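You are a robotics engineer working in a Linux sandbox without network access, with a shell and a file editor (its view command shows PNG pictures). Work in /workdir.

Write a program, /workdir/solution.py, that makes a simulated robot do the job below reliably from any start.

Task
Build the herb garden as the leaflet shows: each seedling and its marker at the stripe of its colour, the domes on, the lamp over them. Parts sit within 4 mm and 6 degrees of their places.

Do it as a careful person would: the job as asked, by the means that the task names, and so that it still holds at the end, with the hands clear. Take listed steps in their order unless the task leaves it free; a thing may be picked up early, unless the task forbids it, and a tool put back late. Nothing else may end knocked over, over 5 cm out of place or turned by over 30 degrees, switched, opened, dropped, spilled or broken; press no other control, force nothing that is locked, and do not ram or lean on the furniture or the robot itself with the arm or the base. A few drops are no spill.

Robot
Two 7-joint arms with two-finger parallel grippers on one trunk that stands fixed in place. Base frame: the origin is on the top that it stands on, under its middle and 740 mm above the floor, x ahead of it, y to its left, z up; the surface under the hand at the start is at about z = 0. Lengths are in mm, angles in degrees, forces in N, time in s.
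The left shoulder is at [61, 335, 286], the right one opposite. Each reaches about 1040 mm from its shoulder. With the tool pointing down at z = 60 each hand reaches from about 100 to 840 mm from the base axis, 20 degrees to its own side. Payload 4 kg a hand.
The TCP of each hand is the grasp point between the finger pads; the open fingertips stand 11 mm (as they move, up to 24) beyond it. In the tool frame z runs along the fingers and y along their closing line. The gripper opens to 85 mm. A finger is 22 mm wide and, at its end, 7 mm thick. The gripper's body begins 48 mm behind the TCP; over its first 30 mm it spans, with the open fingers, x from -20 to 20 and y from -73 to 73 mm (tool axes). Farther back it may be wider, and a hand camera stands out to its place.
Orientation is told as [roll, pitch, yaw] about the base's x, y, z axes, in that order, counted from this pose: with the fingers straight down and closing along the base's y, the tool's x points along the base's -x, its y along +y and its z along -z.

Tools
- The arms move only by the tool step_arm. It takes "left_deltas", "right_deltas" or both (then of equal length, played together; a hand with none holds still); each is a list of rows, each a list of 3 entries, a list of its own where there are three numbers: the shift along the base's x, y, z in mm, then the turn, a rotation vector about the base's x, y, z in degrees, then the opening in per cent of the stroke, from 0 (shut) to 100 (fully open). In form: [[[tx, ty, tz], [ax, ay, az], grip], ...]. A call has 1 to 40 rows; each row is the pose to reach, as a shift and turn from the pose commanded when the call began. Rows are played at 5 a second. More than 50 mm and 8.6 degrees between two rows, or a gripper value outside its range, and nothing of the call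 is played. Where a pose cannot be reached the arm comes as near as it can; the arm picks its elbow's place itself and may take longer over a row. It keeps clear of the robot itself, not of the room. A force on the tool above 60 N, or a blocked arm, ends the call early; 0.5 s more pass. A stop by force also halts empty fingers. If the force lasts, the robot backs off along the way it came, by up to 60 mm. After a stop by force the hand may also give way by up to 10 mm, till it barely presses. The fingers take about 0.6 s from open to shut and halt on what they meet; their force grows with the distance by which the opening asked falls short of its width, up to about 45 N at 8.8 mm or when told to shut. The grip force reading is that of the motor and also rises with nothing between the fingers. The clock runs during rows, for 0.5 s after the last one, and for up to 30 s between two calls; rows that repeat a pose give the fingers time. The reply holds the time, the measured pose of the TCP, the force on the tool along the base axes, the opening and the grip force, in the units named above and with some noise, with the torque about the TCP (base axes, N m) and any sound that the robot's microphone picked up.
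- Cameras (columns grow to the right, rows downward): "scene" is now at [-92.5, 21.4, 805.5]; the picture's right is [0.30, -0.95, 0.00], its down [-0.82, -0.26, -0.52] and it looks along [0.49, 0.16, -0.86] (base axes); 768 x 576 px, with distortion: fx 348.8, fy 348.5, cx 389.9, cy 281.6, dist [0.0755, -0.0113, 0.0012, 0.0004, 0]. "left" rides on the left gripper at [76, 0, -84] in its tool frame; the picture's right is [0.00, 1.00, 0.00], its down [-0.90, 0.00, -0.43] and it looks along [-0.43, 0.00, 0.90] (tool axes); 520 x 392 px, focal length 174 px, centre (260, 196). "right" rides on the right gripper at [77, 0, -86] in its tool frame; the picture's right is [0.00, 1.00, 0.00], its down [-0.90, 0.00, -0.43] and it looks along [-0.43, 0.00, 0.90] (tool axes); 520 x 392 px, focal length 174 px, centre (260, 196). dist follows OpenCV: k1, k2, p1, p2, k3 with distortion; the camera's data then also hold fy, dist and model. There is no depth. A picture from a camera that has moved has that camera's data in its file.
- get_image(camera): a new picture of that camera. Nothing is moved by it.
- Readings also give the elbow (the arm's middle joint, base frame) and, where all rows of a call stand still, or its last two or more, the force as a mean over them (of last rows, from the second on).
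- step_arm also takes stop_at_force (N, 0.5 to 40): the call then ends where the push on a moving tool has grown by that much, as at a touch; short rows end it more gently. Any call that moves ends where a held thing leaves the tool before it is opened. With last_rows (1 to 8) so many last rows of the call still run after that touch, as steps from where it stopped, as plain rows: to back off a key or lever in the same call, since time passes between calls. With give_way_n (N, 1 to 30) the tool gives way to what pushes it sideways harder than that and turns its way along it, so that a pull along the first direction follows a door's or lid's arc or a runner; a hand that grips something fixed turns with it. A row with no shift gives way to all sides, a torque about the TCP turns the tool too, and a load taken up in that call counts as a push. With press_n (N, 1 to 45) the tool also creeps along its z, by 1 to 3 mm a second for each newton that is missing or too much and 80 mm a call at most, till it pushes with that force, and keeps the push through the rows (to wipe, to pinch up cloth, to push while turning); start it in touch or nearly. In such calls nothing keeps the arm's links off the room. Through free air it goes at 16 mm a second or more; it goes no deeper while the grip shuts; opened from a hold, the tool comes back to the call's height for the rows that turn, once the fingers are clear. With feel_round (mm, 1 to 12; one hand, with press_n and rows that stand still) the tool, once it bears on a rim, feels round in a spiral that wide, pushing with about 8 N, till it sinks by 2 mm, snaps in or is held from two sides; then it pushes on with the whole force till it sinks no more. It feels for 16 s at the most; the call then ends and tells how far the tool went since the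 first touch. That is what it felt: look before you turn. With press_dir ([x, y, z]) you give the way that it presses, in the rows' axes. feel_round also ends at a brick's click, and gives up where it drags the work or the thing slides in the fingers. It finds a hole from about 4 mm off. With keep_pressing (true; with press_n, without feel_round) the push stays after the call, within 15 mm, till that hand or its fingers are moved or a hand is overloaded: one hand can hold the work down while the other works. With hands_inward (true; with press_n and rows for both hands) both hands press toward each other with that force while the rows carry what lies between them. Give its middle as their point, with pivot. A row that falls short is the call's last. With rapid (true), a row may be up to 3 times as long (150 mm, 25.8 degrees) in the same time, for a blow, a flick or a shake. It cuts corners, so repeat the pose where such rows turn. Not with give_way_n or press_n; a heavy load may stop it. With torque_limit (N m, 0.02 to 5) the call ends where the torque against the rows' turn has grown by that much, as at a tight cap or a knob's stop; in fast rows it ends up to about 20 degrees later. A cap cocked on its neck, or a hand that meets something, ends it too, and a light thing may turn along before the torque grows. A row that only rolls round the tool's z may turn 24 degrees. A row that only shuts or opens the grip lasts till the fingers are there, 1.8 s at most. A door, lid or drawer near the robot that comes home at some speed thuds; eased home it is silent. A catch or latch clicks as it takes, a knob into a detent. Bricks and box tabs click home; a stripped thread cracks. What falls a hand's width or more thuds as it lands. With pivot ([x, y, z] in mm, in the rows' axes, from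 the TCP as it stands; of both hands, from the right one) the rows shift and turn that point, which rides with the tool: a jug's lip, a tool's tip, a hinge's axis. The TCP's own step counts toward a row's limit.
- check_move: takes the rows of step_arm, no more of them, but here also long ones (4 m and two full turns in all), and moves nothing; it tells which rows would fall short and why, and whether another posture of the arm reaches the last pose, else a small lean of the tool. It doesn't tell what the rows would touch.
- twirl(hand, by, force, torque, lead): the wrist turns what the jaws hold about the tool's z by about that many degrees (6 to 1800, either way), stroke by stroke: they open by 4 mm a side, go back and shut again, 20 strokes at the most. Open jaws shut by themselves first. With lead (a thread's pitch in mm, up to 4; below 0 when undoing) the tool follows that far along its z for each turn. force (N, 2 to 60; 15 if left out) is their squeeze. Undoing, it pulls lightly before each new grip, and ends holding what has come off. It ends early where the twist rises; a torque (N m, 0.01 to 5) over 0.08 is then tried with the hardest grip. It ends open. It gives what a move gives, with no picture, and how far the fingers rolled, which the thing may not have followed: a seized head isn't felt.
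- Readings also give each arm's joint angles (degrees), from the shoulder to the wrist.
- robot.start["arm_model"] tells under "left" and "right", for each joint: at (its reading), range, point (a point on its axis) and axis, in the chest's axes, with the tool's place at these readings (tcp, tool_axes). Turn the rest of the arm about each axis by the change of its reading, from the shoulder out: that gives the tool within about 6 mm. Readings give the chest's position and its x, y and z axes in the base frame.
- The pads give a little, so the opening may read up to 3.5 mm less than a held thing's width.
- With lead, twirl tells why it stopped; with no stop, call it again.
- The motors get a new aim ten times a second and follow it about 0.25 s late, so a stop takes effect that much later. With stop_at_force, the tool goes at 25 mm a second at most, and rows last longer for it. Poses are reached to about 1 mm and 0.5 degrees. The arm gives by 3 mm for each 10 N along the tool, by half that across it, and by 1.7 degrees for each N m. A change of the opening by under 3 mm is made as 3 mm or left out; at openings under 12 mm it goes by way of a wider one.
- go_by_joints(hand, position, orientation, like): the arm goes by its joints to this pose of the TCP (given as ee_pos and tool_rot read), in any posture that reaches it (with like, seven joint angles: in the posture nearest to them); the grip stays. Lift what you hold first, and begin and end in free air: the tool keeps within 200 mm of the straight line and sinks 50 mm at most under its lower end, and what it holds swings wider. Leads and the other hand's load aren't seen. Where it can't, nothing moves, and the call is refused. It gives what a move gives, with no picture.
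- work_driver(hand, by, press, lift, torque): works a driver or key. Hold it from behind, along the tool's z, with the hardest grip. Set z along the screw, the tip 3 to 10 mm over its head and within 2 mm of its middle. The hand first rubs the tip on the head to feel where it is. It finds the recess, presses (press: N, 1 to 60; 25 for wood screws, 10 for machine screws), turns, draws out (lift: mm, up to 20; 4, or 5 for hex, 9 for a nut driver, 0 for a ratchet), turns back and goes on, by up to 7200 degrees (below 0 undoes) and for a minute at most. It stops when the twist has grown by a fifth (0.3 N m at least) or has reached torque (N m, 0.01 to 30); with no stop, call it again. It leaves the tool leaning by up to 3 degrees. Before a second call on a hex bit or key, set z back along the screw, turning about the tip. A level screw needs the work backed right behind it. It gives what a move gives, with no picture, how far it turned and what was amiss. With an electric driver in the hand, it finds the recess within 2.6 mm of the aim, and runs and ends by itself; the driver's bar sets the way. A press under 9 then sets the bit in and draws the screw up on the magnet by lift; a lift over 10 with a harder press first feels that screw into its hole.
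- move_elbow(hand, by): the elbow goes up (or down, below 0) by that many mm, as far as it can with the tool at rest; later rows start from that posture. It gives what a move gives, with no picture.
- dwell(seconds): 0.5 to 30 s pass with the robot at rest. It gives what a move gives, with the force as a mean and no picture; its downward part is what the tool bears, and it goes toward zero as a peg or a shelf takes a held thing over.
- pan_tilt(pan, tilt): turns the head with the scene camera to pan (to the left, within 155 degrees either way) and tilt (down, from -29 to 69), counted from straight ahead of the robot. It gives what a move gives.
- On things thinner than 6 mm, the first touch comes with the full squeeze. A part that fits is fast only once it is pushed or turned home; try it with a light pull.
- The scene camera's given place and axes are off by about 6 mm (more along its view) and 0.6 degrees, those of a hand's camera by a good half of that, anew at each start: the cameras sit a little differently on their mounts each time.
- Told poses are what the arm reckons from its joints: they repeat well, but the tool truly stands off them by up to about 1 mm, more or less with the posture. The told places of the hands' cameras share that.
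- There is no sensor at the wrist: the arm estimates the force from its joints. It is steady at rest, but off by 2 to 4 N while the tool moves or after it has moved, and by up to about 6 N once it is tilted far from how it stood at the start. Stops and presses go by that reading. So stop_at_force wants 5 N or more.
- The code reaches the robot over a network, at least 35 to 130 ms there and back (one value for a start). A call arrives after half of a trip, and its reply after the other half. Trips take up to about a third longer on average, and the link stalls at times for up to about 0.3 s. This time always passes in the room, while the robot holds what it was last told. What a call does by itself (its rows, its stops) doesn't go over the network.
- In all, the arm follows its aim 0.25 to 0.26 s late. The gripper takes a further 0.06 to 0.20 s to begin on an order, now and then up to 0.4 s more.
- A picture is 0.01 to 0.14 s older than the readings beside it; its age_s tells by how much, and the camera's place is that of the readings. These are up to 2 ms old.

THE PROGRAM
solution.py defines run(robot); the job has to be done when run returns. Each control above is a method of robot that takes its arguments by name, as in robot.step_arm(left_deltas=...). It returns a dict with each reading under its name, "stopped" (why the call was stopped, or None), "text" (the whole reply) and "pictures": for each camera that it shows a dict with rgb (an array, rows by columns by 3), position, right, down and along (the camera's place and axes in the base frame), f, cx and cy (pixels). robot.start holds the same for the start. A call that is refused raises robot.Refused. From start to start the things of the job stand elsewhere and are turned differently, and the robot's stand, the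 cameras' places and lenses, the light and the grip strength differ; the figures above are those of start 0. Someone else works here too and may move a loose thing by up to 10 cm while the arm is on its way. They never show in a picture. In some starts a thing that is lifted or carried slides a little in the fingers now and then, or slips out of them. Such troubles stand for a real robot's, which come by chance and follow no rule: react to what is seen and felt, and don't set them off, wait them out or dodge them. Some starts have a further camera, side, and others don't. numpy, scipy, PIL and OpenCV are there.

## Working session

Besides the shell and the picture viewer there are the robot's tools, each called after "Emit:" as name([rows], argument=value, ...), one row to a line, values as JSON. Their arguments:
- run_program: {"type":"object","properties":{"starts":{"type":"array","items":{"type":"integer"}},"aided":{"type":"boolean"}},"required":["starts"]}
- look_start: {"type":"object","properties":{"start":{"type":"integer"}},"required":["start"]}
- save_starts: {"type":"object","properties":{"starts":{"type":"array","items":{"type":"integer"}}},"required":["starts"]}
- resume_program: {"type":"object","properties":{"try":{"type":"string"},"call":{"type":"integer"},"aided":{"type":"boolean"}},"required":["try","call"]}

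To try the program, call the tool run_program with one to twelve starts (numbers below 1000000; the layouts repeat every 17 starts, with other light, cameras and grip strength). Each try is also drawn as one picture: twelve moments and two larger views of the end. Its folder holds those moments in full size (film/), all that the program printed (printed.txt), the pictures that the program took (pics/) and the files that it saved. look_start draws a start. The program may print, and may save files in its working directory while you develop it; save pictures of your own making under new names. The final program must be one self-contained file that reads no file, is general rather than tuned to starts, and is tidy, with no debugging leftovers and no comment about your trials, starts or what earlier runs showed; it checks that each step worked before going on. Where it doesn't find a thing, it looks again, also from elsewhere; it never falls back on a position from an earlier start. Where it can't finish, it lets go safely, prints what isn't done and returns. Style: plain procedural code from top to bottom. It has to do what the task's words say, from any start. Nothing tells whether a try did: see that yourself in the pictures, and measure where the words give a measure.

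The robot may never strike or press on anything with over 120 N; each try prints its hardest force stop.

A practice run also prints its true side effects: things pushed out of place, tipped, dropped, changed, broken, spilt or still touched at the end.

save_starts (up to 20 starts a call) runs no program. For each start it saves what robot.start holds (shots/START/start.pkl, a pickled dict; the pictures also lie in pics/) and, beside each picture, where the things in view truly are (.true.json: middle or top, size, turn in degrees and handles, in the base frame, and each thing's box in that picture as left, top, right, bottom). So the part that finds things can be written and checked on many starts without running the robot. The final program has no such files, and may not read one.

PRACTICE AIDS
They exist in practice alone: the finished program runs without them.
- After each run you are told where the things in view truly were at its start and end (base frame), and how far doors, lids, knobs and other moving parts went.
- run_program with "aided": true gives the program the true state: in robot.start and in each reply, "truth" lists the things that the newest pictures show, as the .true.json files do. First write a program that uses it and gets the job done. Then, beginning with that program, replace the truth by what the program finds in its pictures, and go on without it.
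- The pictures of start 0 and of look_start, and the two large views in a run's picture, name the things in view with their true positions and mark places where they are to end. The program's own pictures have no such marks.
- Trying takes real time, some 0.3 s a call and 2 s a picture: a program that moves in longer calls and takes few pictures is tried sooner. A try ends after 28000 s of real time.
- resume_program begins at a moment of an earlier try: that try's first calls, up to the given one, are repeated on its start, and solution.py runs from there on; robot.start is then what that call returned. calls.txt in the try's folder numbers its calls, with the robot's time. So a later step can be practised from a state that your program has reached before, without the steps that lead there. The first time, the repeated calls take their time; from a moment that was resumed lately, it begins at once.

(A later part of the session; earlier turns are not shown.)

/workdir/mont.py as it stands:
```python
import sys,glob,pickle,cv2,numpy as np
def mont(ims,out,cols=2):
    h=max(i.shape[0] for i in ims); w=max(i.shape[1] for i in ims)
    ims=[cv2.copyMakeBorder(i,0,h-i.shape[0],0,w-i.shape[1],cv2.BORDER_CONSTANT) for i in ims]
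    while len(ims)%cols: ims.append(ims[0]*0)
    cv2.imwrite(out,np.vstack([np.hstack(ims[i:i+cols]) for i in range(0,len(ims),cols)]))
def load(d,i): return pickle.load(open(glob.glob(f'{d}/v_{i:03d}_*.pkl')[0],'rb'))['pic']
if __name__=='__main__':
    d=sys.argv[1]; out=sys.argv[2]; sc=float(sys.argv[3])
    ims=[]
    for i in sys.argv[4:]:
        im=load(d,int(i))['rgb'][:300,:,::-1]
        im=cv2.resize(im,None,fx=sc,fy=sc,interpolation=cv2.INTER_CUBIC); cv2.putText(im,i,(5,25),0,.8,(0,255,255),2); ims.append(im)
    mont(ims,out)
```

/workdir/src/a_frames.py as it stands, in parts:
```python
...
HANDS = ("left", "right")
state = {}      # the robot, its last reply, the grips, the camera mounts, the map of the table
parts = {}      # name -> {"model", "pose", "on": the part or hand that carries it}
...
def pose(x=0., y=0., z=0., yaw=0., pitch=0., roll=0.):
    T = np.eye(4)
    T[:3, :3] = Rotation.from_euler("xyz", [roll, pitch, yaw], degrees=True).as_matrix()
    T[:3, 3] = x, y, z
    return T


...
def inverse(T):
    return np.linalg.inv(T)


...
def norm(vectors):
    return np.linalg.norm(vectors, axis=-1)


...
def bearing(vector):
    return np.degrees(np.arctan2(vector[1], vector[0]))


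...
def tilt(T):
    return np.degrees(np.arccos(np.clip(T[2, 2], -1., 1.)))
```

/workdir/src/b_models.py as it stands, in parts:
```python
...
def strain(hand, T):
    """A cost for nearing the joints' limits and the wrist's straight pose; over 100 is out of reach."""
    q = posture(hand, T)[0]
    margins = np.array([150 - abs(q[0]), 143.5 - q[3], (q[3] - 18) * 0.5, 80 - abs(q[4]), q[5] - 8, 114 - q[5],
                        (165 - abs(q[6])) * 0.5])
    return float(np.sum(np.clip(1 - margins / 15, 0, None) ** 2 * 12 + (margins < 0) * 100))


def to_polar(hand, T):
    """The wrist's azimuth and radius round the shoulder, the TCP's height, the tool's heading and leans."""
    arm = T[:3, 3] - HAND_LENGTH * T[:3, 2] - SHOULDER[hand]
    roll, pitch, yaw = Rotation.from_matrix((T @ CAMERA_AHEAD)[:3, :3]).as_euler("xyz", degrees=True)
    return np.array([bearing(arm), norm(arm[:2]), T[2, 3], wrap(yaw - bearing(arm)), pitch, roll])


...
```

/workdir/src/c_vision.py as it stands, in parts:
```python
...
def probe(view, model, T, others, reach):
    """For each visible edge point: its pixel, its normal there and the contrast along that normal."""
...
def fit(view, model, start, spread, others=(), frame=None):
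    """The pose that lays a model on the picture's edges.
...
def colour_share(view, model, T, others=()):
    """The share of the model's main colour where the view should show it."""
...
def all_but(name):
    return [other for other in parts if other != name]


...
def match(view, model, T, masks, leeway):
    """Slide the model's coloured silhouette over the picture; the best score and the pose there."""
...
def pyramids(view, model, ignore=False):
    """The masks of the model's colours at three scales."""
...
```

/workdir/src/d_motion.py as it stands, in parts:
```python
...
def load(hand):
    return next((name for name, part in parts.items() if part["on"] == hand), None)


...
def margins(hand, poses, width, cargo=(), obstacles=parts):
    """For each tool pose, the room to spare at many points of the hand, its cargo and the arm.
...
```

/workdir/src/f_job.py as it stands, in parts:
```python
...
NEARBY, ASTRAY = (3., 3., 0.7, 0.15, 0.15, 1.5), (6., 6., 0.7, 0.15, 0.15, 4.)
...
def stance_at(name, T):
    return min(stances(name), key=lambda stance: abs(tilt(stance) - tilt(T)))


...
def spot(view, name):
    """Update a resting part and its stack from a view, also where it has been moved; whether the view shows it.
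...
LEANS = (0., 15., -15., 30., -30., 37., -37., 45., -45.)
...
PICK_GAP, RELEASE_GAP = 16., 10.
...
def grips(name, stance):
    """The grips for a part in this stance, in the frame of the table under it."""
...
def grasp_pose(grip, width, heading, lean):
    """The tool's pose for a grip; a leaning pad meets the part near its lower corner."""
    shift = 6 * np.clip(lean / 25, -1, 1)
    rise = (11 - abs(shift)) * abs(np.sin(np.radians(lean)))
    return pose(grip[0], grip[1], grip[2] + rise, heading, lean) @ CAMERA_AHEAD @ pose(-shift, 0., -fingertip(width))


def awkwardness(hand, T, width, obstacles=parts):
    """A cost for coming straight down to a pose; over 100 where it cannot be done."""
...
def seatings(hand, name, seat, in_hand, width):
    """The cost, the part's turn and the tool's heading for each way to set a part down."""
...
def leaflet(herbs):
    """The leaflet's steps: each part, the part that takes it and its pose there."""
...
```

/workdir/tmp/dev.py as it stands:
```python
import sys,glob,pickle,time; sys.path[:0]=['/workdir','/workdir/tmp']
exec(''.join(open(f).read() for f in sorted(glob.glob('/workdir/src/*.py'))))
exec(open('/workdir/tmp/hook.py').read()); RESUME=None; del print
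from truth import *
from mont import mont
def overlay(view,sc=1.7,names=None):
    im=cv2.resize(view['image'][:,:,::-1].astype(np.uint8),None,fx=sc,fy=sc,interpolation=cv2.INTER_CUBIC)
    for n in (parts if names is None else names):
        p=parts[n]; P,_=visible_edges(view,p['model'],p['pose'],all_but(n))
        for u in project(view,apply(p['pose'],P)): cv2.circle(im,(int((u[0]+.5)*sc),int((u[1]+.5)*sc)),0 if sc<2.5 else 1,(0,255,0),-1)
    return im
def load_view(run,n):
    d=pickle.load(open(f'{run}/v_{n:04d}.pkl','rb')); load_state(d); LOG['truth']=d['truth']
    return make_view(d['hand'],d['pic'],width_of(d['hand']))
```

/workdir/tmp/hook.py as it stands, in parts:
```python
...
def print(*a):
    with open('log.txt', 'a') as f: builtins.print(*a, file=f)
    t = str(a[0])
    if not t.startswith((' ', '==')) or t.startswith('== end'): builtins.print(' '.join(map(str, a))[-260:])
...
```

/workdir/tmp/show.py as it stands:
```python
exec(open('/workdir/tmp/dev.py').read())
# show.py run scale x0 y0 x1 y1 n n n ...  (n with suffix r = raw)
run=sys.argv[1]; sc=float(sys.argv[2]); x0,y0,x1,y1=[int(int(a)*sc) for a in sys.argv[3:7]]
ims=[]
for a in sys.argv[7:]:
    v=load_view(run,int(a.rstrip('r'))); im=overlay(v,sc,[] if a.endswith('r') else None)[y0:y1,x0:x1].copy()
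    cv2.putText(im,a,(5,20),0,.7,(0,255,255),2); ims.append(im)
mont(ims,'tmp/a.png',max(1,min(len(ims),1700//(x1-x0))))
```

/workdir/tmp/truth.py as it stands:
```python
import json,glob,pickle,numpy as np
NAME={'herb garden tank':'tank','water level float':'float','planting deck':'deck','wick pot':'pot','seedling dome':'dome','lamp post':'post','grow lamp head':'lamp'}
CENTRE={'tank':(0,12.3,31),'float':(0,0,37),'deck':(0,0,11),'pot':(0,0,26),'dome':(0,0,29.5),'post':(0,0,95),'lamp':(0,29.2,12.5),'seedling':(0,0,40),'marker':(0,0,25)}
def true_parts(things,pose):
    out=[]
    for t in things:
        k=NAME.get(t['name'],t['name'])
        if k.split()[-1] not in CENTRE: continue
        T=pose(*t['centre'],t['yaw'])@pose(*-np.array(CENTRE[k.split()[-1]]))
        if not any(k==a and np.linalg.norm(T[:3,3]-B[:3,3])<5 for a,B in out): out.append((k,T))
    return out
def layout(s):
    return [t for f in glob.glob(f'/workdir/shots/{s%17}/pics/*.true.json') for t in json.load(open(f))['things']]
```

```bash
cd /workdir; f(){ grep -B$3 -A$4 -m1 "$2" runs/022_start$1/log.txt | cut -c1-175; }; echo "#### 50"; f 50 "slipped" 5 40 | grep -v "rec \(rack\|deck\)" | tail -32; echo "#### 66"; f 66 slipped 5 60 | grep -E "#|marker" | grep -v "m0\.[0-3]" | head -30
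```

```text
#### 50
    rec thyme marker sp0.8 m0.88 s0.88 n51 d[0.0, 0.2, 0.1, -0.1, 0.1, 0.0]
  #227 step r t430 n2 [449.2, 169.2, 63.4] [-0.2, -29.9, 91.5] F[0.8, -0.4, 2.5] w19.8 f0.1 q[51, 49, 17, 91, -64, 39, -80] 
  #228 step r t432 n2 [449.7, 169.2, 63.2] [-0.4, -30.4, 91.6] F[1.0, 0.4, 1.7] w3.8 f23.7 q[51, 49, 16, 91, -65, 38, -79] 
  #229 step r t434 n6 [449.4, 169.0, 123.1] [-0.3, -30.0, 91.5] F[-0.3, 0.3, 1.7] w3.8 f23.0 q[53, 43, 20, 89, -58, 44, -88] 
  #230 step r t436 n29 [267.7, 116.9, 179.4] [-0.6, -30.1, 138.8] F[0.3, 0.8, 0.2] w0.0 f22.1 q[55, 32, 12, 97, -43, 62, -61] stopped in row 10 (right hand): the held thing le
thyme marker: it has slipped out of the fingers
  #231 step r t438 n6 [267.2, 116.3, 239.4] [-0.5, -30.1, 138.7] F[1.1, 0.1, 0.2] w0.0 f21.9 q[56, 28, 14, 92, -39, 69, -68] 
  #232 step r t440 n7 [282.4, 105.7, 222.6] [-0.1, 0.1, 140.1] F[0.5, 0.0, 0.8] w85.1 f0.0 q[77, 29, 22, 86, -11, 68, -93] 
  #233 picture right
    rec thyme marker sp0.8 m0.30 s0.30 n49 d[-0.2, -0.9, -0.0, 0.0, -0.0, -0.0]
    rec thyme marker sp3.0 m0.24 s0.24 n49 d[-0.5, -1.6, -0.0, 0.0, -0.0, -0.5]
    rec thyme marker sp6.0 m0.57 s0.57 n50 d[0.2, 0.3, -0.0, 0.0, 0.0, 2.4]
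    rec thyme marker sp3.0 m0.57 s0.57 n50 d[0.0, 0.0, -0.0, 0.0, 0.0, 0.2]
    rec thyme marker sp6.0 m0.57 s0.57 n50 d[0.2, 0.3, -0.0, 0.0, 0.0, 2.3]
    rec thyme marker sp3.0 m0.58 s0.58 n50 d[0.0, 0.0, -0.0, 0.0, 0.0, 0.3]
    rec thyme marker sp6.0 m0.48 s0.48 n47 d[0.1, -0.5, 0.0, 0.0, 0.0, -1.0]
    rec thyme marker sp3.0 m0.49 s0.49 n47 d[-0.1, -0.1, 0.0, 0.0, 0.0, -0.1]
    rec thyme marker sp6.0 m0.86 s0.86 n73 d[-1.1, 1.3, -0.2, 0.0, -0.0, 2.5]
    rec thyme marker sp3.0 m0.87 s0.87 n73 d[-0.1, 0.1, -0.2, 0.0, -0.0, 0.2]
    rec thyme marker sp6.0 m0.33 s0.33 n66 d[0.2, 4.1, 0.1, -0.0, -0.0, -2.5]
    rec thyme marker sp3.0 m0.36 s0.36 n66 d[0.3, 0.1, 0.1, -0.0, -0.0, -0.4]
    rec thyme marker sp6.0 m0.33 s0.33 n70 d[-2.2, -0.2, -0.0, -0.0, -0.0, 0.8]
    rec thyme marker sp3.0 m0.29 s0.29 n70 d[0.7, -2.1, -0.0, 0.0, -0.0, 0.4]
thyme marker: no hand can take it to its place
  #234 step r t443 n6 [282.4, 105.7, 283.4] [-0.3, 0.1, 140.1] F[-2.0, -0.9, 1.6] w85.1 f0.0 q[77, 26, 22, 78, -10, 77, -94] 
thyme marker: no hand can take it to its place
thyme marker: no hand can take it to its place
thyme marker: no hand can take it to its place
thyme marker: no hand can take it to its place
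The herb garden is not finished: not done: thyme marker, chives marker, dome 1, dome 2, dome 3, post, lamp
  #235 step r t453 n25 [245.5, -551.4, 339.6] [-0.1, 0.0, -170.0] F[-0.3, 0.5, 2.2] w85.1 f0.0 q[4, -6, 49, 104, 5, 80, 54] 
== end t 453 wall 863
#### 66
    rec thyme marker sp0.8 m0.82 s0.86 n51 d[0.2, 0.1, -0.0, -0.1, -0.3, -0.1]
  #226 step l t466 n2 [425.9, 426.2, 62.8] [-0.7, -30.2, 75.8] F[-1.4, -0.6, 1.0] w20.1 f0.1 q[-1, 36, -14, 128, 74, 40, 26] 
  #227 step l t467 n2 [425.9, 426.2, 63.0] [-0.7, -30.3, 75.8] F[-1.5, -0.9, 1.1] w3.9 f22.0 q[-1, 36, -14, 128, 74, 40, 26] 
  #228 step l t469 n6 [425.9, 426.0, 123.1] [-0.8, -30.2, 75.8] F[-0.3, -1.0, -0.2] w0.0 f20.8 q[-5, 27, -18, 126, 61, 45, 42] stopped in row 6 (left hand): the held thing lef
thyme marker: it has slipped out of the fingers
  #229 step l t471 n6 [425.8, 425.9, 183.2] [-0.8, -30.2, 75.7] F[-0.7, -1.5, 0.5] w0.0 f20.9 q[-8, 19, -22, 122, 50, 52, 56] 
  #230 step l t472 n3 [425.6, 425.7, 279.5] [-1.0, -30.3, 75.7] F[-0.6, -1.5, -0.3] w84.9 f0.0 q[-12, 9, -24, 112, 38, 64, 74] 
  #231 go_b l t474 n0 [425.8, 425.8, 279.8] [-0.9, -30.3, 75.7] F[-0.3, -2.0, -0.7] w85.2 f0.1 q[8, 8, -2, 112, 35, 62, 78] 
  #232 step l t476 n8 [424.5, 408.1, 223.3] [0.1, -0.1, 80.1] F[-2.4, 0.9, 1.2] w84.9 f0.0 q[-10, 14, 2, 107, 0, 59, 113] 
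  #233 picture left
    rec thyme marker sp0.8 m0.45 s0.45 n15 d[-1.7, 0.4, 0.0, -0.0, -0.0, -0.0]
    rec thyme marker sp3.0 m0.73 s0.73 n15 d[-1.6, 4.1, 0.1, -0.0, -0.0, -0.9]
thyme marker: no hand can take it to its place
  #234 step l t480 n6 [424.1, 407.6, 283.3] [0.0, -0.1, 80.1] F[-1.4, 0.1, -0.1] w85.2 f0.1 q[-10, 10, 2, 99, 0, 70, 112] 
thyme marker: no hand can take it to its place
thyme marker: no hand can take it to its place
thyme marker: no hand can take it to its place
thyme marker: no hand can take it to its place
The herb garden is not finished: not done: thyme marker, chives marker, dome 1, dome 2, dome 3, post, lamp
  #235 step l t487 n15 [246.2, 552.0, 340.2] [0.1, 0.4, 170.2] F[-0.8, 0.7, 0.2] w85.2 f0.1 q[-28, -4, 21, 104, 1, 80, 59] 
```

```bash
cd /workdir && for s in 51 58 62; do echo "### $s"; grep -B3 "slipped" runs/022_start$s/log.txt | cut -c1-130,150-230 | sed 's/q\[.*\]//' ; done; grep -h SLID runs/022_start*/log.txt | cut -c1-120; grep -c SLID runs/022_start*/log.txt | tr '\n' ' '; grep -h "left the tool" runs/022_start*/log.txt | grep -v " w0.0 " | cut -c1-130; sed -n 1,3p runs/022_start50/calls.txt | cut -c1-200; grep -E "^ *230\b" runs/022_start50/calls.txt | cut -c1-300
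```

```text
### 51
  #282 step l t553 n2 [464.8, -123.3, 40.6] [-0.2, 0.0, 93.3] F[1.9, 0.0, 1.7] w55.2 f3.9  
  #283 step l t555 n6 [464.7, -123.0, 100.8] [-0.2, 0.1, 93.3] F[1.1, 0.7, -0.1] w55.2 f4.4  
  #284 step l t557 n18 [462.0, 22.3, 171.2] [-0.2, 0.5, 102.5] F[0.3, 0.0, 1.4] w52.9 f0.1  stopped in the held thing left the tool; the commanded pose is now the measured one
dome 1: it has slipped out of the fingers
### 58
  #72 step l t191 n2 [258.3, 565.8, 34.7] [0.0, -15.1, 149.8] F[-1.6, 0.0, 0.9] w6.0 f42.1  
  #73 step l t193 n6 [258.7, 565.5, 94.4] [-0.2, -14.9, 149.9] F[0.0, 1.0, -0.5] w6.0 f42.3  
  #74 step l t195 n14 [279.2, 536.6, 141.3] [-0.2, -15.0, 150.3] F[-3.1, -0.2, -0.2] w0.0 f34.2  sto hand): the held thing left the tool; the commanded pose is now the measured one
deck: it has slipped out of the fingers
--
  #187 step r t391 n2 [314.0, -240.4, 74.0] [0.2, -14.8, 150.8] F[0.5, 1.5, -0.1] w36.8 f43.1  
  #188 step r t393 n6 [313.4, -240.9, 134.1] [0.2, -14.8, 150.8] F[0.7, 0.6, 1.4] w34.5 f2.3  
  #189 step r t394 n18 [313.7, -241.0, 142.9] [0.1, -14.7, 150.8] F[0.8, -0.9, 0.7] w0.0 f34.8  stot hand): the held thing left the tool; the commanded pose is now the measured one
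thyme seedling: it has slipped out of the fingers
### 62
  #285 step l t622 n2 [393.1, 492.7, 62.1] [-0.8, -45.1, 92.7] F[-3.0, 0.4, -0.4] w4.0 f27.8  
  #286 step l t624 n6 [392.9, 492.4, 122.6] [-0.7, -45.0, 92.7] F[-2.2, 0.6, -2.6] w4.0 f28.6  
  #287 step l t627 n39 [404.9, 539.7, 283.1] [-0.8, -44.9, 128.5] F[0.9, -0.8, -0.9] w0.0 f25.6  stopphand): the held thing left the tool; the commanded pose is now the measured one
basil marker: it has slipped out of the fingers
    held lamp [0.64, 0.83, 1.0] d[-0.0, -0.4, -0.1, -0.0, 1.1, 0.1] SLID
    held lamp [0.7, 0.69, 1.0] d[-0.7, -0.2, 0.3, -0.0, -2.9, 0.1] SLID
    held basil marker [0.64, 0.85, 0.82] d[4.3, -0.3, -0.5, 0.2, -0.1, 0.0] SLID
runs/022_start47/log.txt:0 runs/022_start50/log.txt:0 runs/022_start51/log.txt:2 runs/022_start53/log.txt:0 runs/022_start58/log.txt:0 runs/022_start59/log.txt:0 runs/022_start60/log.txt:0 runs/022_start61/log.txt:0 runs/022_start62/log.txt:1 runs/022_start63/log.txt:0 runs/022_start65/log.txt:0 runs/022_start66/log.txt:0   #289 step r t536 n21 [296.4, 96.6, 100.7] [-0.1, 0.0, -51.6] F[0.3, 0.4, 2.3] w54.0 f4.0 q[70, 38, 15, 95, -12, 49, 78] stopped 
  #284 step l t557 n18 [462.0, 22.3, 171.2] [-0.2, 0.5, 102.5] F[0.3, 0.0, 1.4] w52.9 f0.1 q[32, 34, -8, 86, 5, 60, 36] stopped in
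  #280 step r t528 n2 [521.7, -369.0, 40.8] [0.1, 0.0, -114.7] F[0.0, -0.7, -1.3] w54.0 f0.7 q[1, 41, 9, 103, -10, 37, 79] stopped
  #283 step r t533 n6 [456.5, -376.8, 46.7] [0.3, -0.1, -129.2] F[-1.0, 1.9, -2.0] w51.6 f19.4 q[-5, 35, 2, 115, -2, 30, 59] stopp
1 2.9 s go_by_joints
2 16.5 s go_by_joints
3 16.6 s get_image
230 436.1 s step_arm
```

```bash
cd /workdir && echo "### 62"; awk '/^== basil marker/,0' runs/022_start62/log.txt | grep -E "grasp|held|depth|^basil|aside" | cut -c1-150; echo "### 63";  awk '/^== dome 2/,0' runs/022_start63/log.txt | grep -v "m0\.[0-4]" | cut -c1-140 | head -40; echo "### 65"; awk '/^== dome 2/,/^== dome 3/' runs/022_start65/log.txt | grep -E "grasp|held|depth|^dome|aside" | cut -c1-120 | head -24
```

```text
### 62
    grasp basil marker c22 left [-10, 341, 62, -79, 45, 0] at [13, 0, 54] 3.0s
    held basil marker [0.85, 0.89, 0.82] d[0.6, -0.3, 0.5, 0.3, -0.4, -0.0]
basil marker: its place cannot be reached with this hold
    held basil marker [0.81, 0.81, 0.81] d[0.6, -0.1, -0.4, 0.1, 0.4, -0.0]
    held basil marker [0.99, 1.0, 1.0] d[0.7, -0.3, -0.6, 0.1, 0.5, -0.1]
   depth 0 [ 0.1 -0.6  0.4  0.   0.   0.2] True
    grasp basil marker c24 left [-10, 342, 62, -79, 45, 0] at [13, 0, 54] 2.0s
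    held basil marker [0.77, 0.97, 0.97] d[0.7, -0.1, 0.9, 0.0, -0.3, -0.0]
basil marker: its place cannot be reached with this hold
    held basil marker [0.64, 0.85, 0.82] d[4.3, -0.3, -0.5, 0.2, -0.1, 0.0] SLID
    held basil marker [0.97, 0.97, 0.97] d[0.0, -0.1, -0.1, 0.2, 0.1, -0.1]
   depth 0 [ 0.4  0.1 23.8  0.1  0.2 -0. ] True
    held basil marker [0.96, 0.97, 0.96] d[0.1, -0.1, -0.2, 0.2, 0.1, -0.1]
   depth 0 [ 0.3 -0.3  2.  -0.2 -0.1 -0. ] True
    grasp basil marker c27 left [-10, 342, 62, -79, 45, 0] at [13, 0, 54] 2.0s
  #287 step l t627 n39 [404.9, 539.7, 283.1] [-0.8, -44.9, 128.5] F[0.9, -0.8, -0.9] w0.0 f25.6 q[-4, 29, 2, 90, 36, 89, 47] stopped in row 13 (left h
basil marker: it has slipped out of the fingers
basil marker: no hand can take it to its place
basil marker: no hand can take it to its place
basil marker: no hand can take it to its place
### 63
== dome 2 call 272 t 517 wall 961
    grasp dome 2 c1 left [-34, 535, 41, -51, 0, 0] at [0, 0, 42] 0.9s
  #273 step l t521 n10 [502.8, 28.3, 160.3] [0.2, 0.0, 94.9] F[0.1, 0.3, -2.0] w72.8 f0.1 q[45, 39, 19, 80, -13, 63, 61] 
  #274 picture left
dome 2: it is no longer where it was
  #275 step l t523 n6 [502.5, 29.3, 220.1] [0.1, 0.3, 95.0] F[0.0, 0.0, -1.5] w72.8 f0.0 q[45, 35, 19, 75, -12, 72, 60] 
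  #276 step l t525 n3 [506.7, 4.2, 221.7] [0.1, -0.2, 100.1] F[0.6, -0.4, -0.7] w84.7 f0.1 q[48, 38, 22, 70, -14, 74, 54] 
  #277 picture left
  #278 step l t529 n16 [525.5, 37.3, 222.0] [0.1, 0.1, -159.8] F[-0.3, -0.3, -1.0] w84.7 f0.0 q[55, 41, 46, 72, -29, 78, -32] 
  #279 picture left
  #280 step l t532 n2 [525.4, 37.2, 280.8] [0.1, 0.2, -160.0] F[0.1, -0.5, -1.1] w84.7 f0.1 q[54, 39, 46, 65, -27, 86, -34] 
  #281 go_b l t534 n0 [525.7, 37.3, 280.4] [-0.1, 0.4, -159.7] F[-0.2, 0.0, -1.3] w84.7 f0.0 q[32, 34, 0, 64, 0, 82, -53] 
  #282 step l t538 n17 [523.6, -25.1, 226.1] [-0.1, -0.3, 100.0] F[-0.5, 0.4, -1.3] w84.7 f0.1 q[28, 43, -21, 60, 15, 79, 33] 
  #283 picture left
    rec dome 2 sp6.0 m0.53 s0.53 n33 d[17.5, -14.6, -0.3, 0.0, 0.0, 0.0]
    rec dome 2 sp3.0 m0.55 s0.55 n32 d[-0.0, -0.7, -0.1, 0.0, -0.0, -0.0]
    rec dome 2 sp6.0 m0.61 s0.61 n29 d[17.5, -11.7, -0.2, -0.0, -0.0, -0.0]
    rec dome 2 sp3.0 m0.61 s0.61 n29 d[0.1, -0.3, -0.0, -0.0, -0.0, 0.0]
dome 2: no hand can take it to its place
  #284 step l t570 n6 [523.4, -24.5, 287.4] [-0.1, -0.2, 100.0] F[-0.1, 0.4, -2.1] w84.7 f0.0 q[29, 42, -21, 52, 14, 89, 35] 
dome 2: no hand can take it to its place
dome 2: no hand can take it to its place
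dome 2: no hand can take it to its place
dome 2: no hand can take it to its place
The herb garden is not finished: not done: dome 2, dome 3, post, lamp
  #285 step l t606 n24 [245.9, 552.0, 339.8] [0.3, 0.3, 170.2] F[-0.5, -0.9, -1.1] w84.7 f0.0 q[-42, -3, 8, 103, 0, 80, 60] 
== end t 606 wall 1446
### 65
    grasp dome 2 c0 right [-7, 400, 41, 58, 0, 0] at [0, 0, 42] 0.8s
  #283 step r t533 n6 [456.5, -376.8, 46.7] [0.3, -0.1, -129.2] F[-1.0, 1.9, -2.0] w51.6 f19.4 q[-5, 35, 2, 115, -2, 30,
    held dome 2 [1.0, 1.0, 1.0] d[0.6, 0.1, 0.8, 0.0, 0.0, -0.0]
    held dome 2 [1.0, 1.0, 1.0] d[0.6, 0.1, 0.7, 0.0, 0.0, -0.0]
   depth 0 [ 0.5  0.5 10.3 -0.  -0.2  0. ] True
    held dome 2 [1.0, 1.0, 1.0] d[0.6, 0.1, 0.8, 0.0, 0.0, -0.0]
   depth 0 [ 0.1  0.  10.1  0.1  0.   0. ] True
    held dome 2 [1.0, 1.0, 1.0] d[0.6, 0.1, 0.7, 0.0, 0.0, -0.0]
   depth 0 [ 0.5  0.1 10.5  0.1  0.   0. ] True
    held dome 2 [1.0, 1.0, 1.0] d[0.5, 0.1, 0.7, 0.0, 0.0, -0.0]
   depth 0 [ 0.2 -0.1 10.3  0.1  0.   0. ] True
    held dome 2 [1.0, 1.0, 1.0] d[0.5, 0.1, 0.8, 0.0, 0.0, -0.0]
    held dome 2 [1.0, 1.0, 1.0] d[0.6, 0.1, 0.8, 0.0, 0.0, -0.0]
   depth 0 [ 0.3  0.8 10.4  0.2 -0.1  0. ] True
    held dome 2 [1.0, 1.0, 1.0] d[0.6, 0.1, 0.7, 0.0, 0.0, -0.0]
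   depth 0 [-0.1 -0.2 10.3 -0.3  0.1  0. ] True
    held dome 2 [1.0, 1.0, 1.0] d[0.5, 0.1, 0.7, 0.0, 0.0, -0.0]
   depth 0 [ 0.4  0.3 10.2  0.2 -0.1 -0.1] True
    held dome 2 [1.0, 1.0, 1.0] d[0.7, 0.1, 0.7, 0.0, 0.2, -0.0]
   depth 0 [ 0.2  0.3 10.7 -0.   0.  -0.1] True
    held dome 2 [1.0, 1.0, 1.0] d[0.5, 0.0, 0.8, 0.0, -0.0, -0.0]
    held dome 2 [1.0, 1.0, 1.0] d[0.5, 0.1, 0.7, 0.0, 0.0, -0.0]
   depth 0 [ 0.4  0.2 10.3  0.2 -0.1  0. ] True
    held dome 2 [1.0, 1.0, 1.0] d[0.5, 0.1, 0.8, 0.0, -0.0, -0.0]
```

```bash
cd /workdir && awk '/^== dome 2/,/^== dome 3/' runs/022_start65/log.txt | grep -E "#" | cut -c1-250 | sed 's/q\[.*\]//' | head -14;  awk '/^== dome 2/,0' runs/022_start63/log.txt | sed -n 3,12p | cut -c1-120; python3 tmp/show.py runs/022_start63 2 60 0 460 300 274 277r; cp tmp/a.png tmp/b.png;  python3 tmp/show.py runs/022_start65 2 60 0 460 300 282r 286
```

```text
  #276 step r t524 n12 [457.0, -376.4, 125.4] [-0.4, 0.0, -128.9] F[-0.8, 1.5, 0.1] w72.4 f0.1  
  #277 picture right
  #278 step r t526 n1 [457.2, -376.5, 125.0] [-0.4, 0.1, -128.8] F[-0.7, 1.3, -0.1] w72.4 f0.2  
  #279 step r t530 n17 [457.5, -376.1, 44.6] [-0.1, -0.3, -128.8] F[-0.9, 1.4, -1.0] w72.4 f0.0  
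  #280 picture right
  #281 step r t531 n2 [456.5, -376.9, 41.4] [-0.1, -0.3, -128.8] F[-0.2, 2.0, -1.0] w72.4 f0.0  
  #282 step r t532 n2 [456.8, -376.8, 41.7] [0.3, -0.1, -129.2] F[-1.3, 2.0, 0.8] w51.6 f19.3  
  #283 step r t533 n6 [456.5, -376.8, 46.7] [0.3, -0.1, -129.2] F[-1.0, 1.9, -2.0] w51.6 f19.4  stopped in row 2 (right hand): the held thing left the tool; the commanded pose is now the measured one
  #284 step r t534 n5 [456.0, -376.9, 101.6] [0.3, -0.2, -129.2] F[-0.9, 0.7, -0.7] w51.6 f18.4  
  #285 step r t538 n14 [290.1, -131.6, 180.1] [-0.1, -0.2, -89.2] F[-1.3, 1.7, -1.1] w51.6 f18.5  
  #286 picture right
  #287 step r t539 n1 [291.1, -131.4, 170.9] [-0.2, -0.2, -89.3] F[-1.1, 1.6, -1.2] w51.6 f18.3  
  #288 step r t541 n4 [290.9, -132.0, 155.2] [-0.2, -0.2, -89.2] F[-1.1, 2.1, -0.7] w51.6 f18.6  
  #289 picture right
  #273 step l t521 n10 [502.8, 28.3, 160.3] [0.2, 0.0, 94.9] F[0.1, 0.3, -2.0] w72.8 f0.1 q[45, 39, 19, 80, -13, 63, 61]
  #274 picture left
    rec dome 2 sp0.8 m0.44 s0.44 n57 d[-0.4, -0.3, -0.1, 0.0, 0.0, -0.0]
    rec dome 2 sp3.0 m0.44 s0.44 n57 d[-0.7, -0.8, -0.3, 0.0, 0.0, -0.0]
    rec dome 2 sp6.0 m0.44 s0.44 n57 d[-1.0, -2.7, -0.3, 0.0, 0.0, -0.0]
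    rec dome 2 sp3.0 m0.43 s0.43 n57 d[0.0, 0.1, -0.3, 0.0, 0.0, 0.0]
    rec dome 2 sp6.0 m0.26 s0.26 n66 d[4.6, 13.5, 0.0, -0.0, -0.0, -0.0]
    rec dome 2 sp3.0 m0.33 s0.33 n66 d[0.3, 0.7, -0.1, -0.0, -0.0, -0.0]
    rec dome 2 sp6.0 m0.29 s0.29 n80 d[-6.2, 7.3, -0.0, 0.0, -0.0, -0.0]
    rec dome 2 sp3.0 m0.32 s0.32 n80 d[0.1, -0.4, -0.0, 0.0, 0.0, 0.0]Traceback (most recent call last):
  File "/workdir/tmp/show.py", line 6, in <module>
    v=load_view(run,int(a.rstrip('r'))); im=overlay(v,sc,[] if a.endswith('r') else None)[y0:y1,x0:x1].copy()
  File "<string>", line 13, in load_view
FileNotFoundError: [Errno 2] No such file or directory: 'runs/022_start65/v_0282.pkl'
```

View /workdir/tmp/b.png

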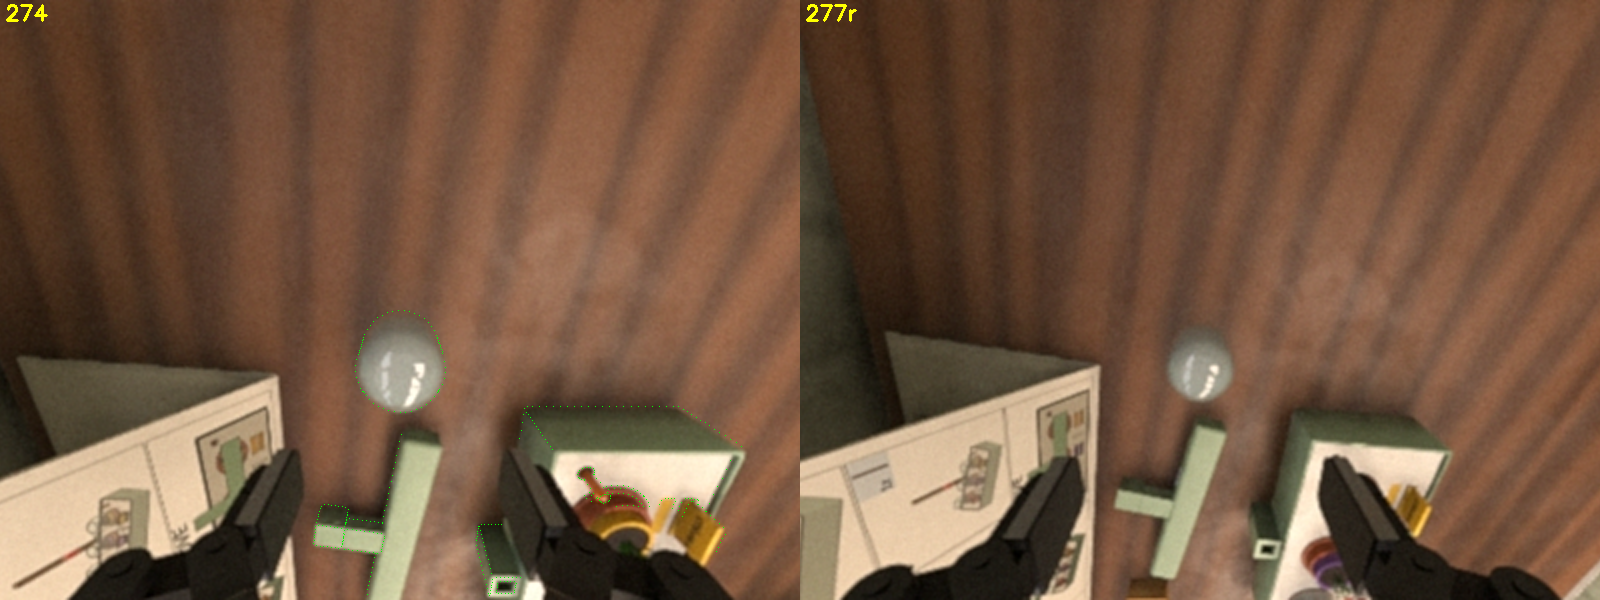

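```bash
cd /workdir && for r in runs/022_start{47,51,53,58,59,60,61,63,65} runs/021_start{46,48,49,52,54,55,56,57}; do echo -n "${r#runs/}: "; awk '/^== dome/{d=1} /^== post/{d=0} d&&/ step /{match($0,/ w[0-9.]+ f[0-9.]+/); s=substr($0,RSTART+1,RLENGTH-1); split(s,a,/[wf ]+/); if(p>70&&p<75&&a[2]<60){printf "%s",s; k=3} else if(k>0){k--; if(k==0)printf " >%s | ", s}; p=a[2]}' $r/log.txt; echo; done; ls runs/022_start65 | head -8; grep -E "^ *28[1-3] " runs/022_start65/calls.txt; python3 tmp/show.py runs/022_start65 2 60 0 460 300 280 286
```

```text
022_start47: w55.1 f5.9 >w55.1 f5.7 | w54.4 f5.0 >w54.4 f4.8 | w54.8 f6.5 >w54.8 f5.9 | 
022_start51: w55.2 f3.9 >w52.9 f0.1 | w55.2 f3.8 >w55.2 f4.4 | w55.2 f5.7 >w55.2 f5.5 | w55.2 f5.6 >w55.2 f6.2 | 
022_start53: w54.7 f3.7 >w54.7 f3.3 | w55.8 f4.0 >w55.8 f3.9 | w55.1 f4.6 >w54.7 f3.6 | 
022_start58: w54.7 f6.4 >w54.7 f6.8 | w54.7 f4.2 >w54.7 f3.8 | w55.2 f5.4 >w54.7 f4.5 | 
022_start59: w55.0 f4.9 >w55.0 f4.3 | w54.7 f4.2 >w54.7 f4.5 | w55.0 f4.9 >w55.0 f4.3 | 
022_start60: w55.2 f6.2 >w54.8 f6.3 | w54.0 f0.7 >w54.0 f3.2 | w55.2 f5.3 >w55.2 f5.9 | 
022_start61: w55.1 f5.9 >w55.1 f5.5 | w54.7 f4.2 >w54.7 f4.8 | w55.1 f4.7 >w55.1 f4.4 | 
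022_start63: w54.0 f3.3 >w54.0 f3.3 | 
022_start65: w54.8 f5.4 >w54.8 f5.4 | w51.6 f19.3 >w51.6 f18.5 | w55.2 f6.4 >w55.2 f6.0 | w54.5 f3.0 >w54.5 f3.2 | 
021_start46: w55.1 f4.0 >w55.1 f3.6 | w55.1 f4.6 >w55.1 f3.9 | w54.4 f2.3 >w54.4 f2.5 | 
021_start48: w54.8 f6.1 >w54.8 f5.9 | w54.0 f7.5 >w54.0 f6.6 | w54.8 f6.0 >w54.8 f5.7 | 
021_start49: w54.9 f3.9 >w54.9 f3.6 | w54.3 f3.1 >w54.3 f2.9 | w54.9 f3.8 >w54.9 f2.8 | 
021_start52: w55.2 f4.0 >w55.2 f3.6 | w54.7 f4.2 >w54.7 f3.8 | w55.7 f4.9 >w55.7 f5.0 | 
021_start54: w55.7 f4.0 >w55.7 f4.2 | w55.7 f4.7 >w55.7 f5.0 | w54.1 f2.0 >w54.5 f2.0 | 
021_start55: w54.4 f5.1 >w54.4 f5.2 | w55.3 f6.4 >w55.3 f6.0 | w54.4 f2.4 >w54.1 f2.8 | 
021_start56: w54.9 f6.9 >w54.9 f7.4 | w55.6 f4.3 >w55.6 f3.9 | w55.2 f5.3 >w55.2 f5.3 | 
021_start57: w54.9 f5.0 >w54.9 f4.8 | w54.9 f6.8 >w54.9 f6.5 | w54.3 f6.0 >w54.3 f6.0 | 
calls.txt
film
film.png
log.txt
pics
printed.txt
s_basil_marker.pkl
s_basil_seedling.pkl
281 530.9 s step_arm
282 532.1 s step_arm
283 532.9 s step_arm
```

View /workdir/tmp/a.png

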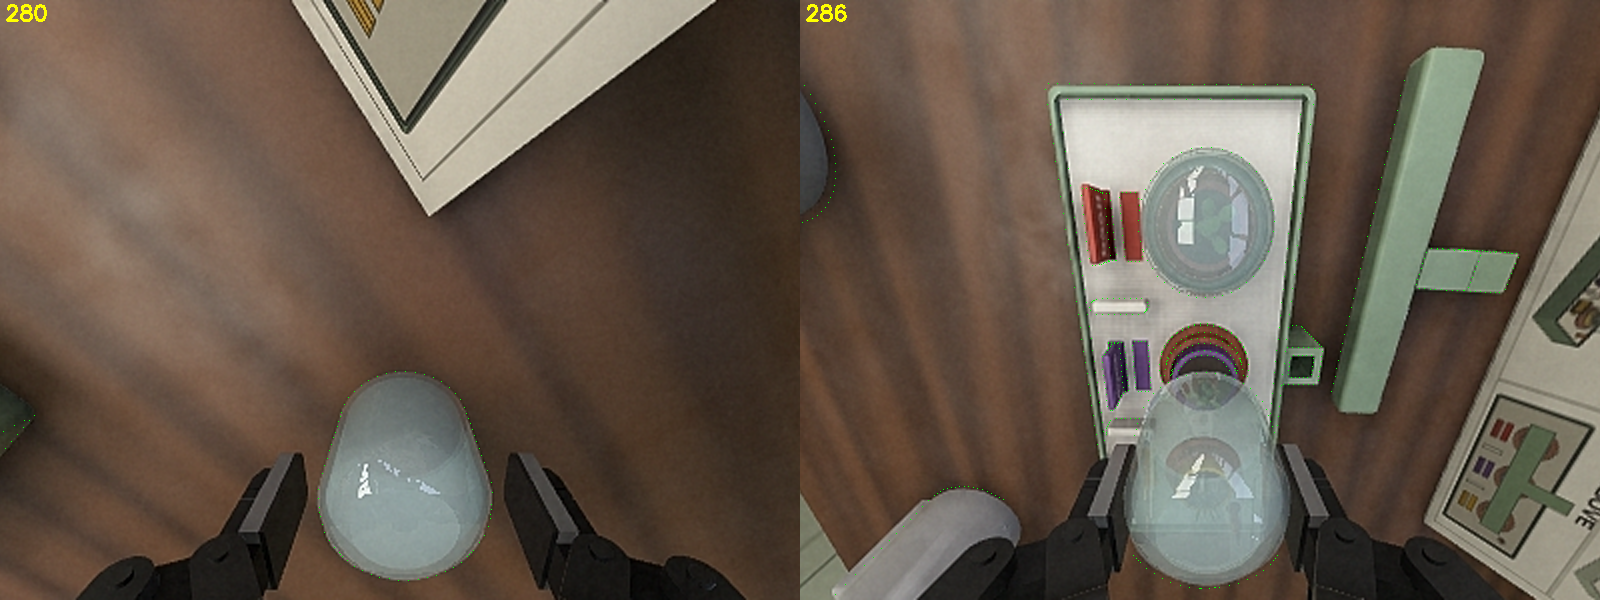

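```bash
cd /workdir && cat > tmp/t15.py <<'E'
exec(open('/workdir/tmp/dev.py').read())
run,n,name=sys.argv[1],int(sys.argv[2]),sys.argv[3]
v=load_view(run,n); state['tried']=[]
_r=recognise
spot(v,name)
T=parts[name]['pose']; print(T[:3,3].round(1),tilt(T),bearing(T[:,2]))
herbs=pickle.load(open(run+'/s_float.pkl','rb'))['herbs']
host,seat=[(h,s) for n_,h,s in leaflet(herbs) if n_==name][0]
goal=parts[host]['pose']@seat
st=stance_at(name,T)
for hand in HANDS:
  for lean in LEANS:
    for grip,width,headings in grips(name,st):
      for heading in headings:
        g=inverse(st)@grasp_pose(grip,width,heading,lean)
        P=T@g
        m=margins(hand,[P],width+PICK_GAP)[0]
        e=[(round(c),round(strain(hand,goal@pose(yaw=t)@g)),round(margins(hand,[goal@pose(yaw=t)@g],width+RELEASE_GAP).min())) for c,t,_ in seatings(hand,name,goal,inverse(g),width)]
        if abs(lean)>=30 or lean==0: print(hand,lean,heading,'pick',round(awkwardness(hand,P,width+PICK_GAP)),'strain',round(strain(hand,P)),'m',m.min().round(1),m.argmin(),'place',e,'lean there',to_polar(hand,goal@g)[4].round())
E
python3 tmp/t15.py runs/022_start50 233 "thyme marker" 2>&1 | grep -v "rec " | cut -c1-150; rm -f log.txt; python3 tmp/show.py runs/022_start50 3 160 60 360 210 233r
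```

```text
[300.  146.6   6.9] 96.0083186134368 -134.51995954602052
left 0.0 0 pick 7 strain 7 m 2.7 95 place [(266, 262, -32), (380, 11, -14)] lean there -84.0
left 0.0 180 pick 7 strain 7 m 2.7 11 place [(266, 262, -56), (402, 10, -57)] lean there 84.0
left 30.0 0 pick 2 strain 0 m 2.4 95 place [(151, 1, -9), (504, 1, -38)] lean there -66.0
left 30.0 180 pick 21 strain 0 m 2.4 47 place [(511, 508, -125), (334, 327, -125)] lean there 54.0
left -30.0 0 pick 10 strain 10 m 2.4 59 place [(511, 508, -93), (334, 327, -93)] lean there -54.0
left -30.0 180 pick 12 strain 10 m 2.4 11 place [(194, 1, -10), (504, 0, -38)] lean there 66.0
left 37.0 0 pick 2 strain 0 m 2.3 95 place [(144, 0, -2), (520, 0, -42)] lean there -59.0
left 37.0 180 pick 180 strain 0 m -9.0 780 place [(556, 553, -139), (397, 391, -139)] lean there 47.0
left -37.0 0 pick 114 strain 114 m 2.3 59 place [(556, 553, -110), (397, 391, -110)] lean there -47.0
left -37.0 180 pick 116 strain 114 m 2.3 11 place [(144, 0, -2), (520, 0, -42)] lean there 59.0
left 45.0 0 pick 105 strain 0 m -0.4 639 place [(29, 0, 1), (498, 0, -55)] lean there -51.0
left 45.0 180 pick 192 strain 0 m -11.5 781 place [(617, 614, -151), (603, 597, -151)] lean there 39.0
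left -45.0 0 pick 116 strain 116 m -0.2 640 place [(617, 614, -126), (603, 597, -126)] lean there -39.0
left -45.0 180 pick 119 strain 116 m 2.1 11 place [(29, 0, 1), (498, 0, -55)] lean there 51.0
right 0.0 0 pick 10 strain 9 m 2.7 95 place [(247, 239, -32), (254, 126, -14)] lean there -84.0
right 0.0 180 pick 1 strain 0 m 2.7 11 place [(125, 117, -56), (253, 125, -57)] lean there 84.0
right 30.0 0 pick 368 strain 367 m 2.4 95 place [(122, 122, -9), (402, 392, -11)] lean there -66.0
right 30.0 180 pick 617 strain 0 m -12.9 795 place [(182, 182, -125), (733, 1, -125)] lean there 54.0
right -30.0 0 pick 118 strain 114 m -12.9 795 place [(304, 304, -93), (577, 2, -93)] lean there -54.0
right -30.0 180 pick 378 strain 376 m 2.4 11 place [(188, 0, -10), (402, 392, -11)] lean there 66.0
right 37.0 0 pick 451 strain 449 m 2.3 95 place [(122, 121, -2), (372, 363, -12)] lean there -59.0
right 37.0 180 pick 620 strain 0 m -9.0 780 place [(199, 199, -139), (801, 0, -139)] lean there 47.0
right -37.0 0 pick 123 strain 114 m -5.4 795 place [(323, 323, -110), (659, 0, -110)] lean there -47.0
right -37.0 180 pick 574 strain 571 m 2.3 11 place [(140, 0, -2), (372, 363, -12)] lean there 59.0
right 45.0 0 pick 479 strain 477 m -0.4 639 place [(121, 121, 1), (490, 482, -11)] lean there -51.0
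right 45.0 180 pick 149 strain 127 m -11.5 781 place [(219, 219, -151), (119, 113, -151)] lean there 39.0
right -45.0 0 pick 244 strain 239 m -0.2 640 place [(343, 343, -126), (119, 113, -126)] lean there -39.0
right -45.0 180 pick 601 strain 599 m 2.1 11 place [(26, 0, 1), (490, 482, -12)] lean there 51.0
```

View /workdir/tmp/a.png

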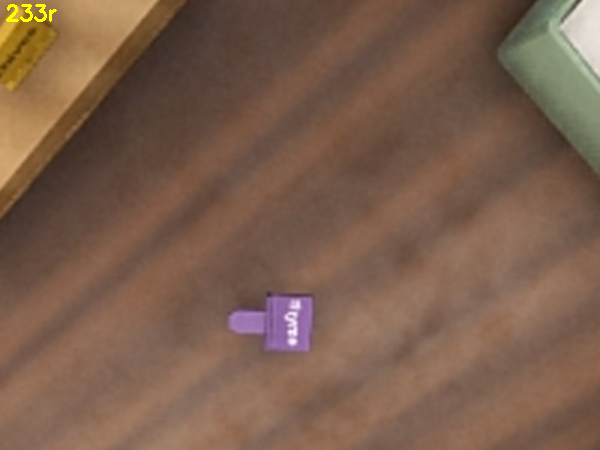

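```bash
cd /workdir && cat > tmp/t16.py <<'E'
exec(open('/workdir/tmp/dev.py').read())
import re,builtins
print=builtins.print
for run in sys.argv[1:]:
    lines=open(run+'/log.txt').read().split('\n'); done=0
    for i,l in enumerate(lines):
        if l.startswith('== dome') and done<2:
            j=next(k for k in range(i,len(lines)) if 'picture' in lines[k]); n=int(lines[j].split()[0][1:]); name=' '.join(l.split()[1:3]); done+=1
            v=load_view(run,n); p=parts[name]
            f=fit(v,p['model'],p['pose'],NEARBY,all_but(name))
            e=probe(v,p['model'],f['pose'],all_but(name),3)
            pk=e['contrast'][:,4:9].max(1)
            g=v['image']; d=norm(g[:,1:]-g[:,:-1]); 
            print(run[5:],n,v['hand'],'sup %.2f'%f['support'],'peak',np.percentile(pk,[10,30,50,90]).round(0),'noise %.1f'%np.median(d),'share %.2f'%colour_share(v,p['model'],f['pose'],all_but(name)),'match %.2f'%match(v,p['model'],f['pose'],pyramids(v,p['model']),3.)[0],'mean %.0f'%g.mean())
E
python3 tmp/t16.py runs/022_start{47,51,53,58,59,60,61,63,65} runs/021_start{46,48,54}
```

```text
022_start47 257 left sup 0.80 peak [ 6. 17. 26. 45.] noise 3.2 share 0.95 match 0.90 mean 91
022_start47 276 right sup 0.97 peak [19. 28. 40. 52.] noise 3.0 share 0.95 match 0.93 mean 97
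022_start51 277 left sup 0.86 peak [12. 26. 32. 62.] noise 2.4 share 0.95 match 0.92 mean 94
022_start51 307 left sup 0.85 peak [14. 19. 29. 55.] noise 2.8 share 0.94 match 0.91 mean 103
022_start53 262 right sup 0.96 peak [16. 23. 32. 45.] noise 2.8 share 0.94 match 0.91 mean 93
022_start53 280 right sup 0.94 peak [16. 24. 31. 41.] noise 3.0 share 0.93 match 0.90 mean 95
022_start58 288 right sup 0.98 peak [21. 29. 41. 76.] noise 2.2 share 0.95 match 0.92 mean 97
022_start58 306 right sup 0.99 peak [23. 34. 46. 75.] noise 2.2 share 0.94 match 0.91 mean 119
022_start59 272 left sup 0.38 peak [ 5.  8. 12. 27.] noise 2.4 share 0.90 match 0.88 mean 103
022_start59 307 right sup 0.61 peak [ 8. 16. 19. 34.] noise 1.7 share 0.93 match 0.90 mean 109
022_start60 254 right sup 0.84 peak [ 8. 16. 24. 44.] noise 1.7 share 0.95 match 0.91 mean 83
022_start60 275 right sup 0.97 peak [16. 25. 41. 54.] noise 2.4 share 0.94 match 0.91 mean 93
022_start61 267 left sup 0.61 peak [ 6. 10. 16. 35.] noise 3.0 share 0.94 match 0.92 mean 85
022_start61 286 right sup 0.97 peak [16. 24. 31. 44.] noise 3.5 share 0.94 match 0.92 mean 81
022_start63 256 left sup 0.58 peak [ 7. 10. 15. 37.] noise 3.3 share 0.92 match 0.90 mean 93
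022_start63 274 left sup 0.44 peak [ 6.  9. 14. 33.] noise 3.5 share 0.90 match 0.88 mean 90
022_start65 256 right sup 0.99 peak [20. 27. 43. 62.] noise 3.7 share 0.93 match 0.91 mean 100
022_start65 277 right sup 0.99 peak [23. 38. 48. 66.] noise 3.0 share 0.95 match 0.91 mean 78
021_start46 265 left sup 0.90 peak [10. 25. 37. 51.] noise 4.1 share 0.94 match 0.92 mean 91
021_start46 283 left sup 0.85 peak [15. 22. 30. 43.] noise 4.2 share 0.95 match 0.91 mean 91
021_start48 254 right sup 0.95 peak [13. 19. 32. 44.] noise 2.2 share 0.94 match 0.93 mean 92
021_start48 274 right sup 0.97 peak [16. 26. 37. 47.] noise 1.7 share 0.97 match 0.92 mean 73
021_start54 250 right sup 0.85 peak [12. 16. 20. 56.] noise 2.8 share 0.95 match 0.93 mean 105
021_start54 268 right sup 0.97 peak [16. 24. 37. 79.] noise 2.4 share 0.96 match 0.93 mean 91
```

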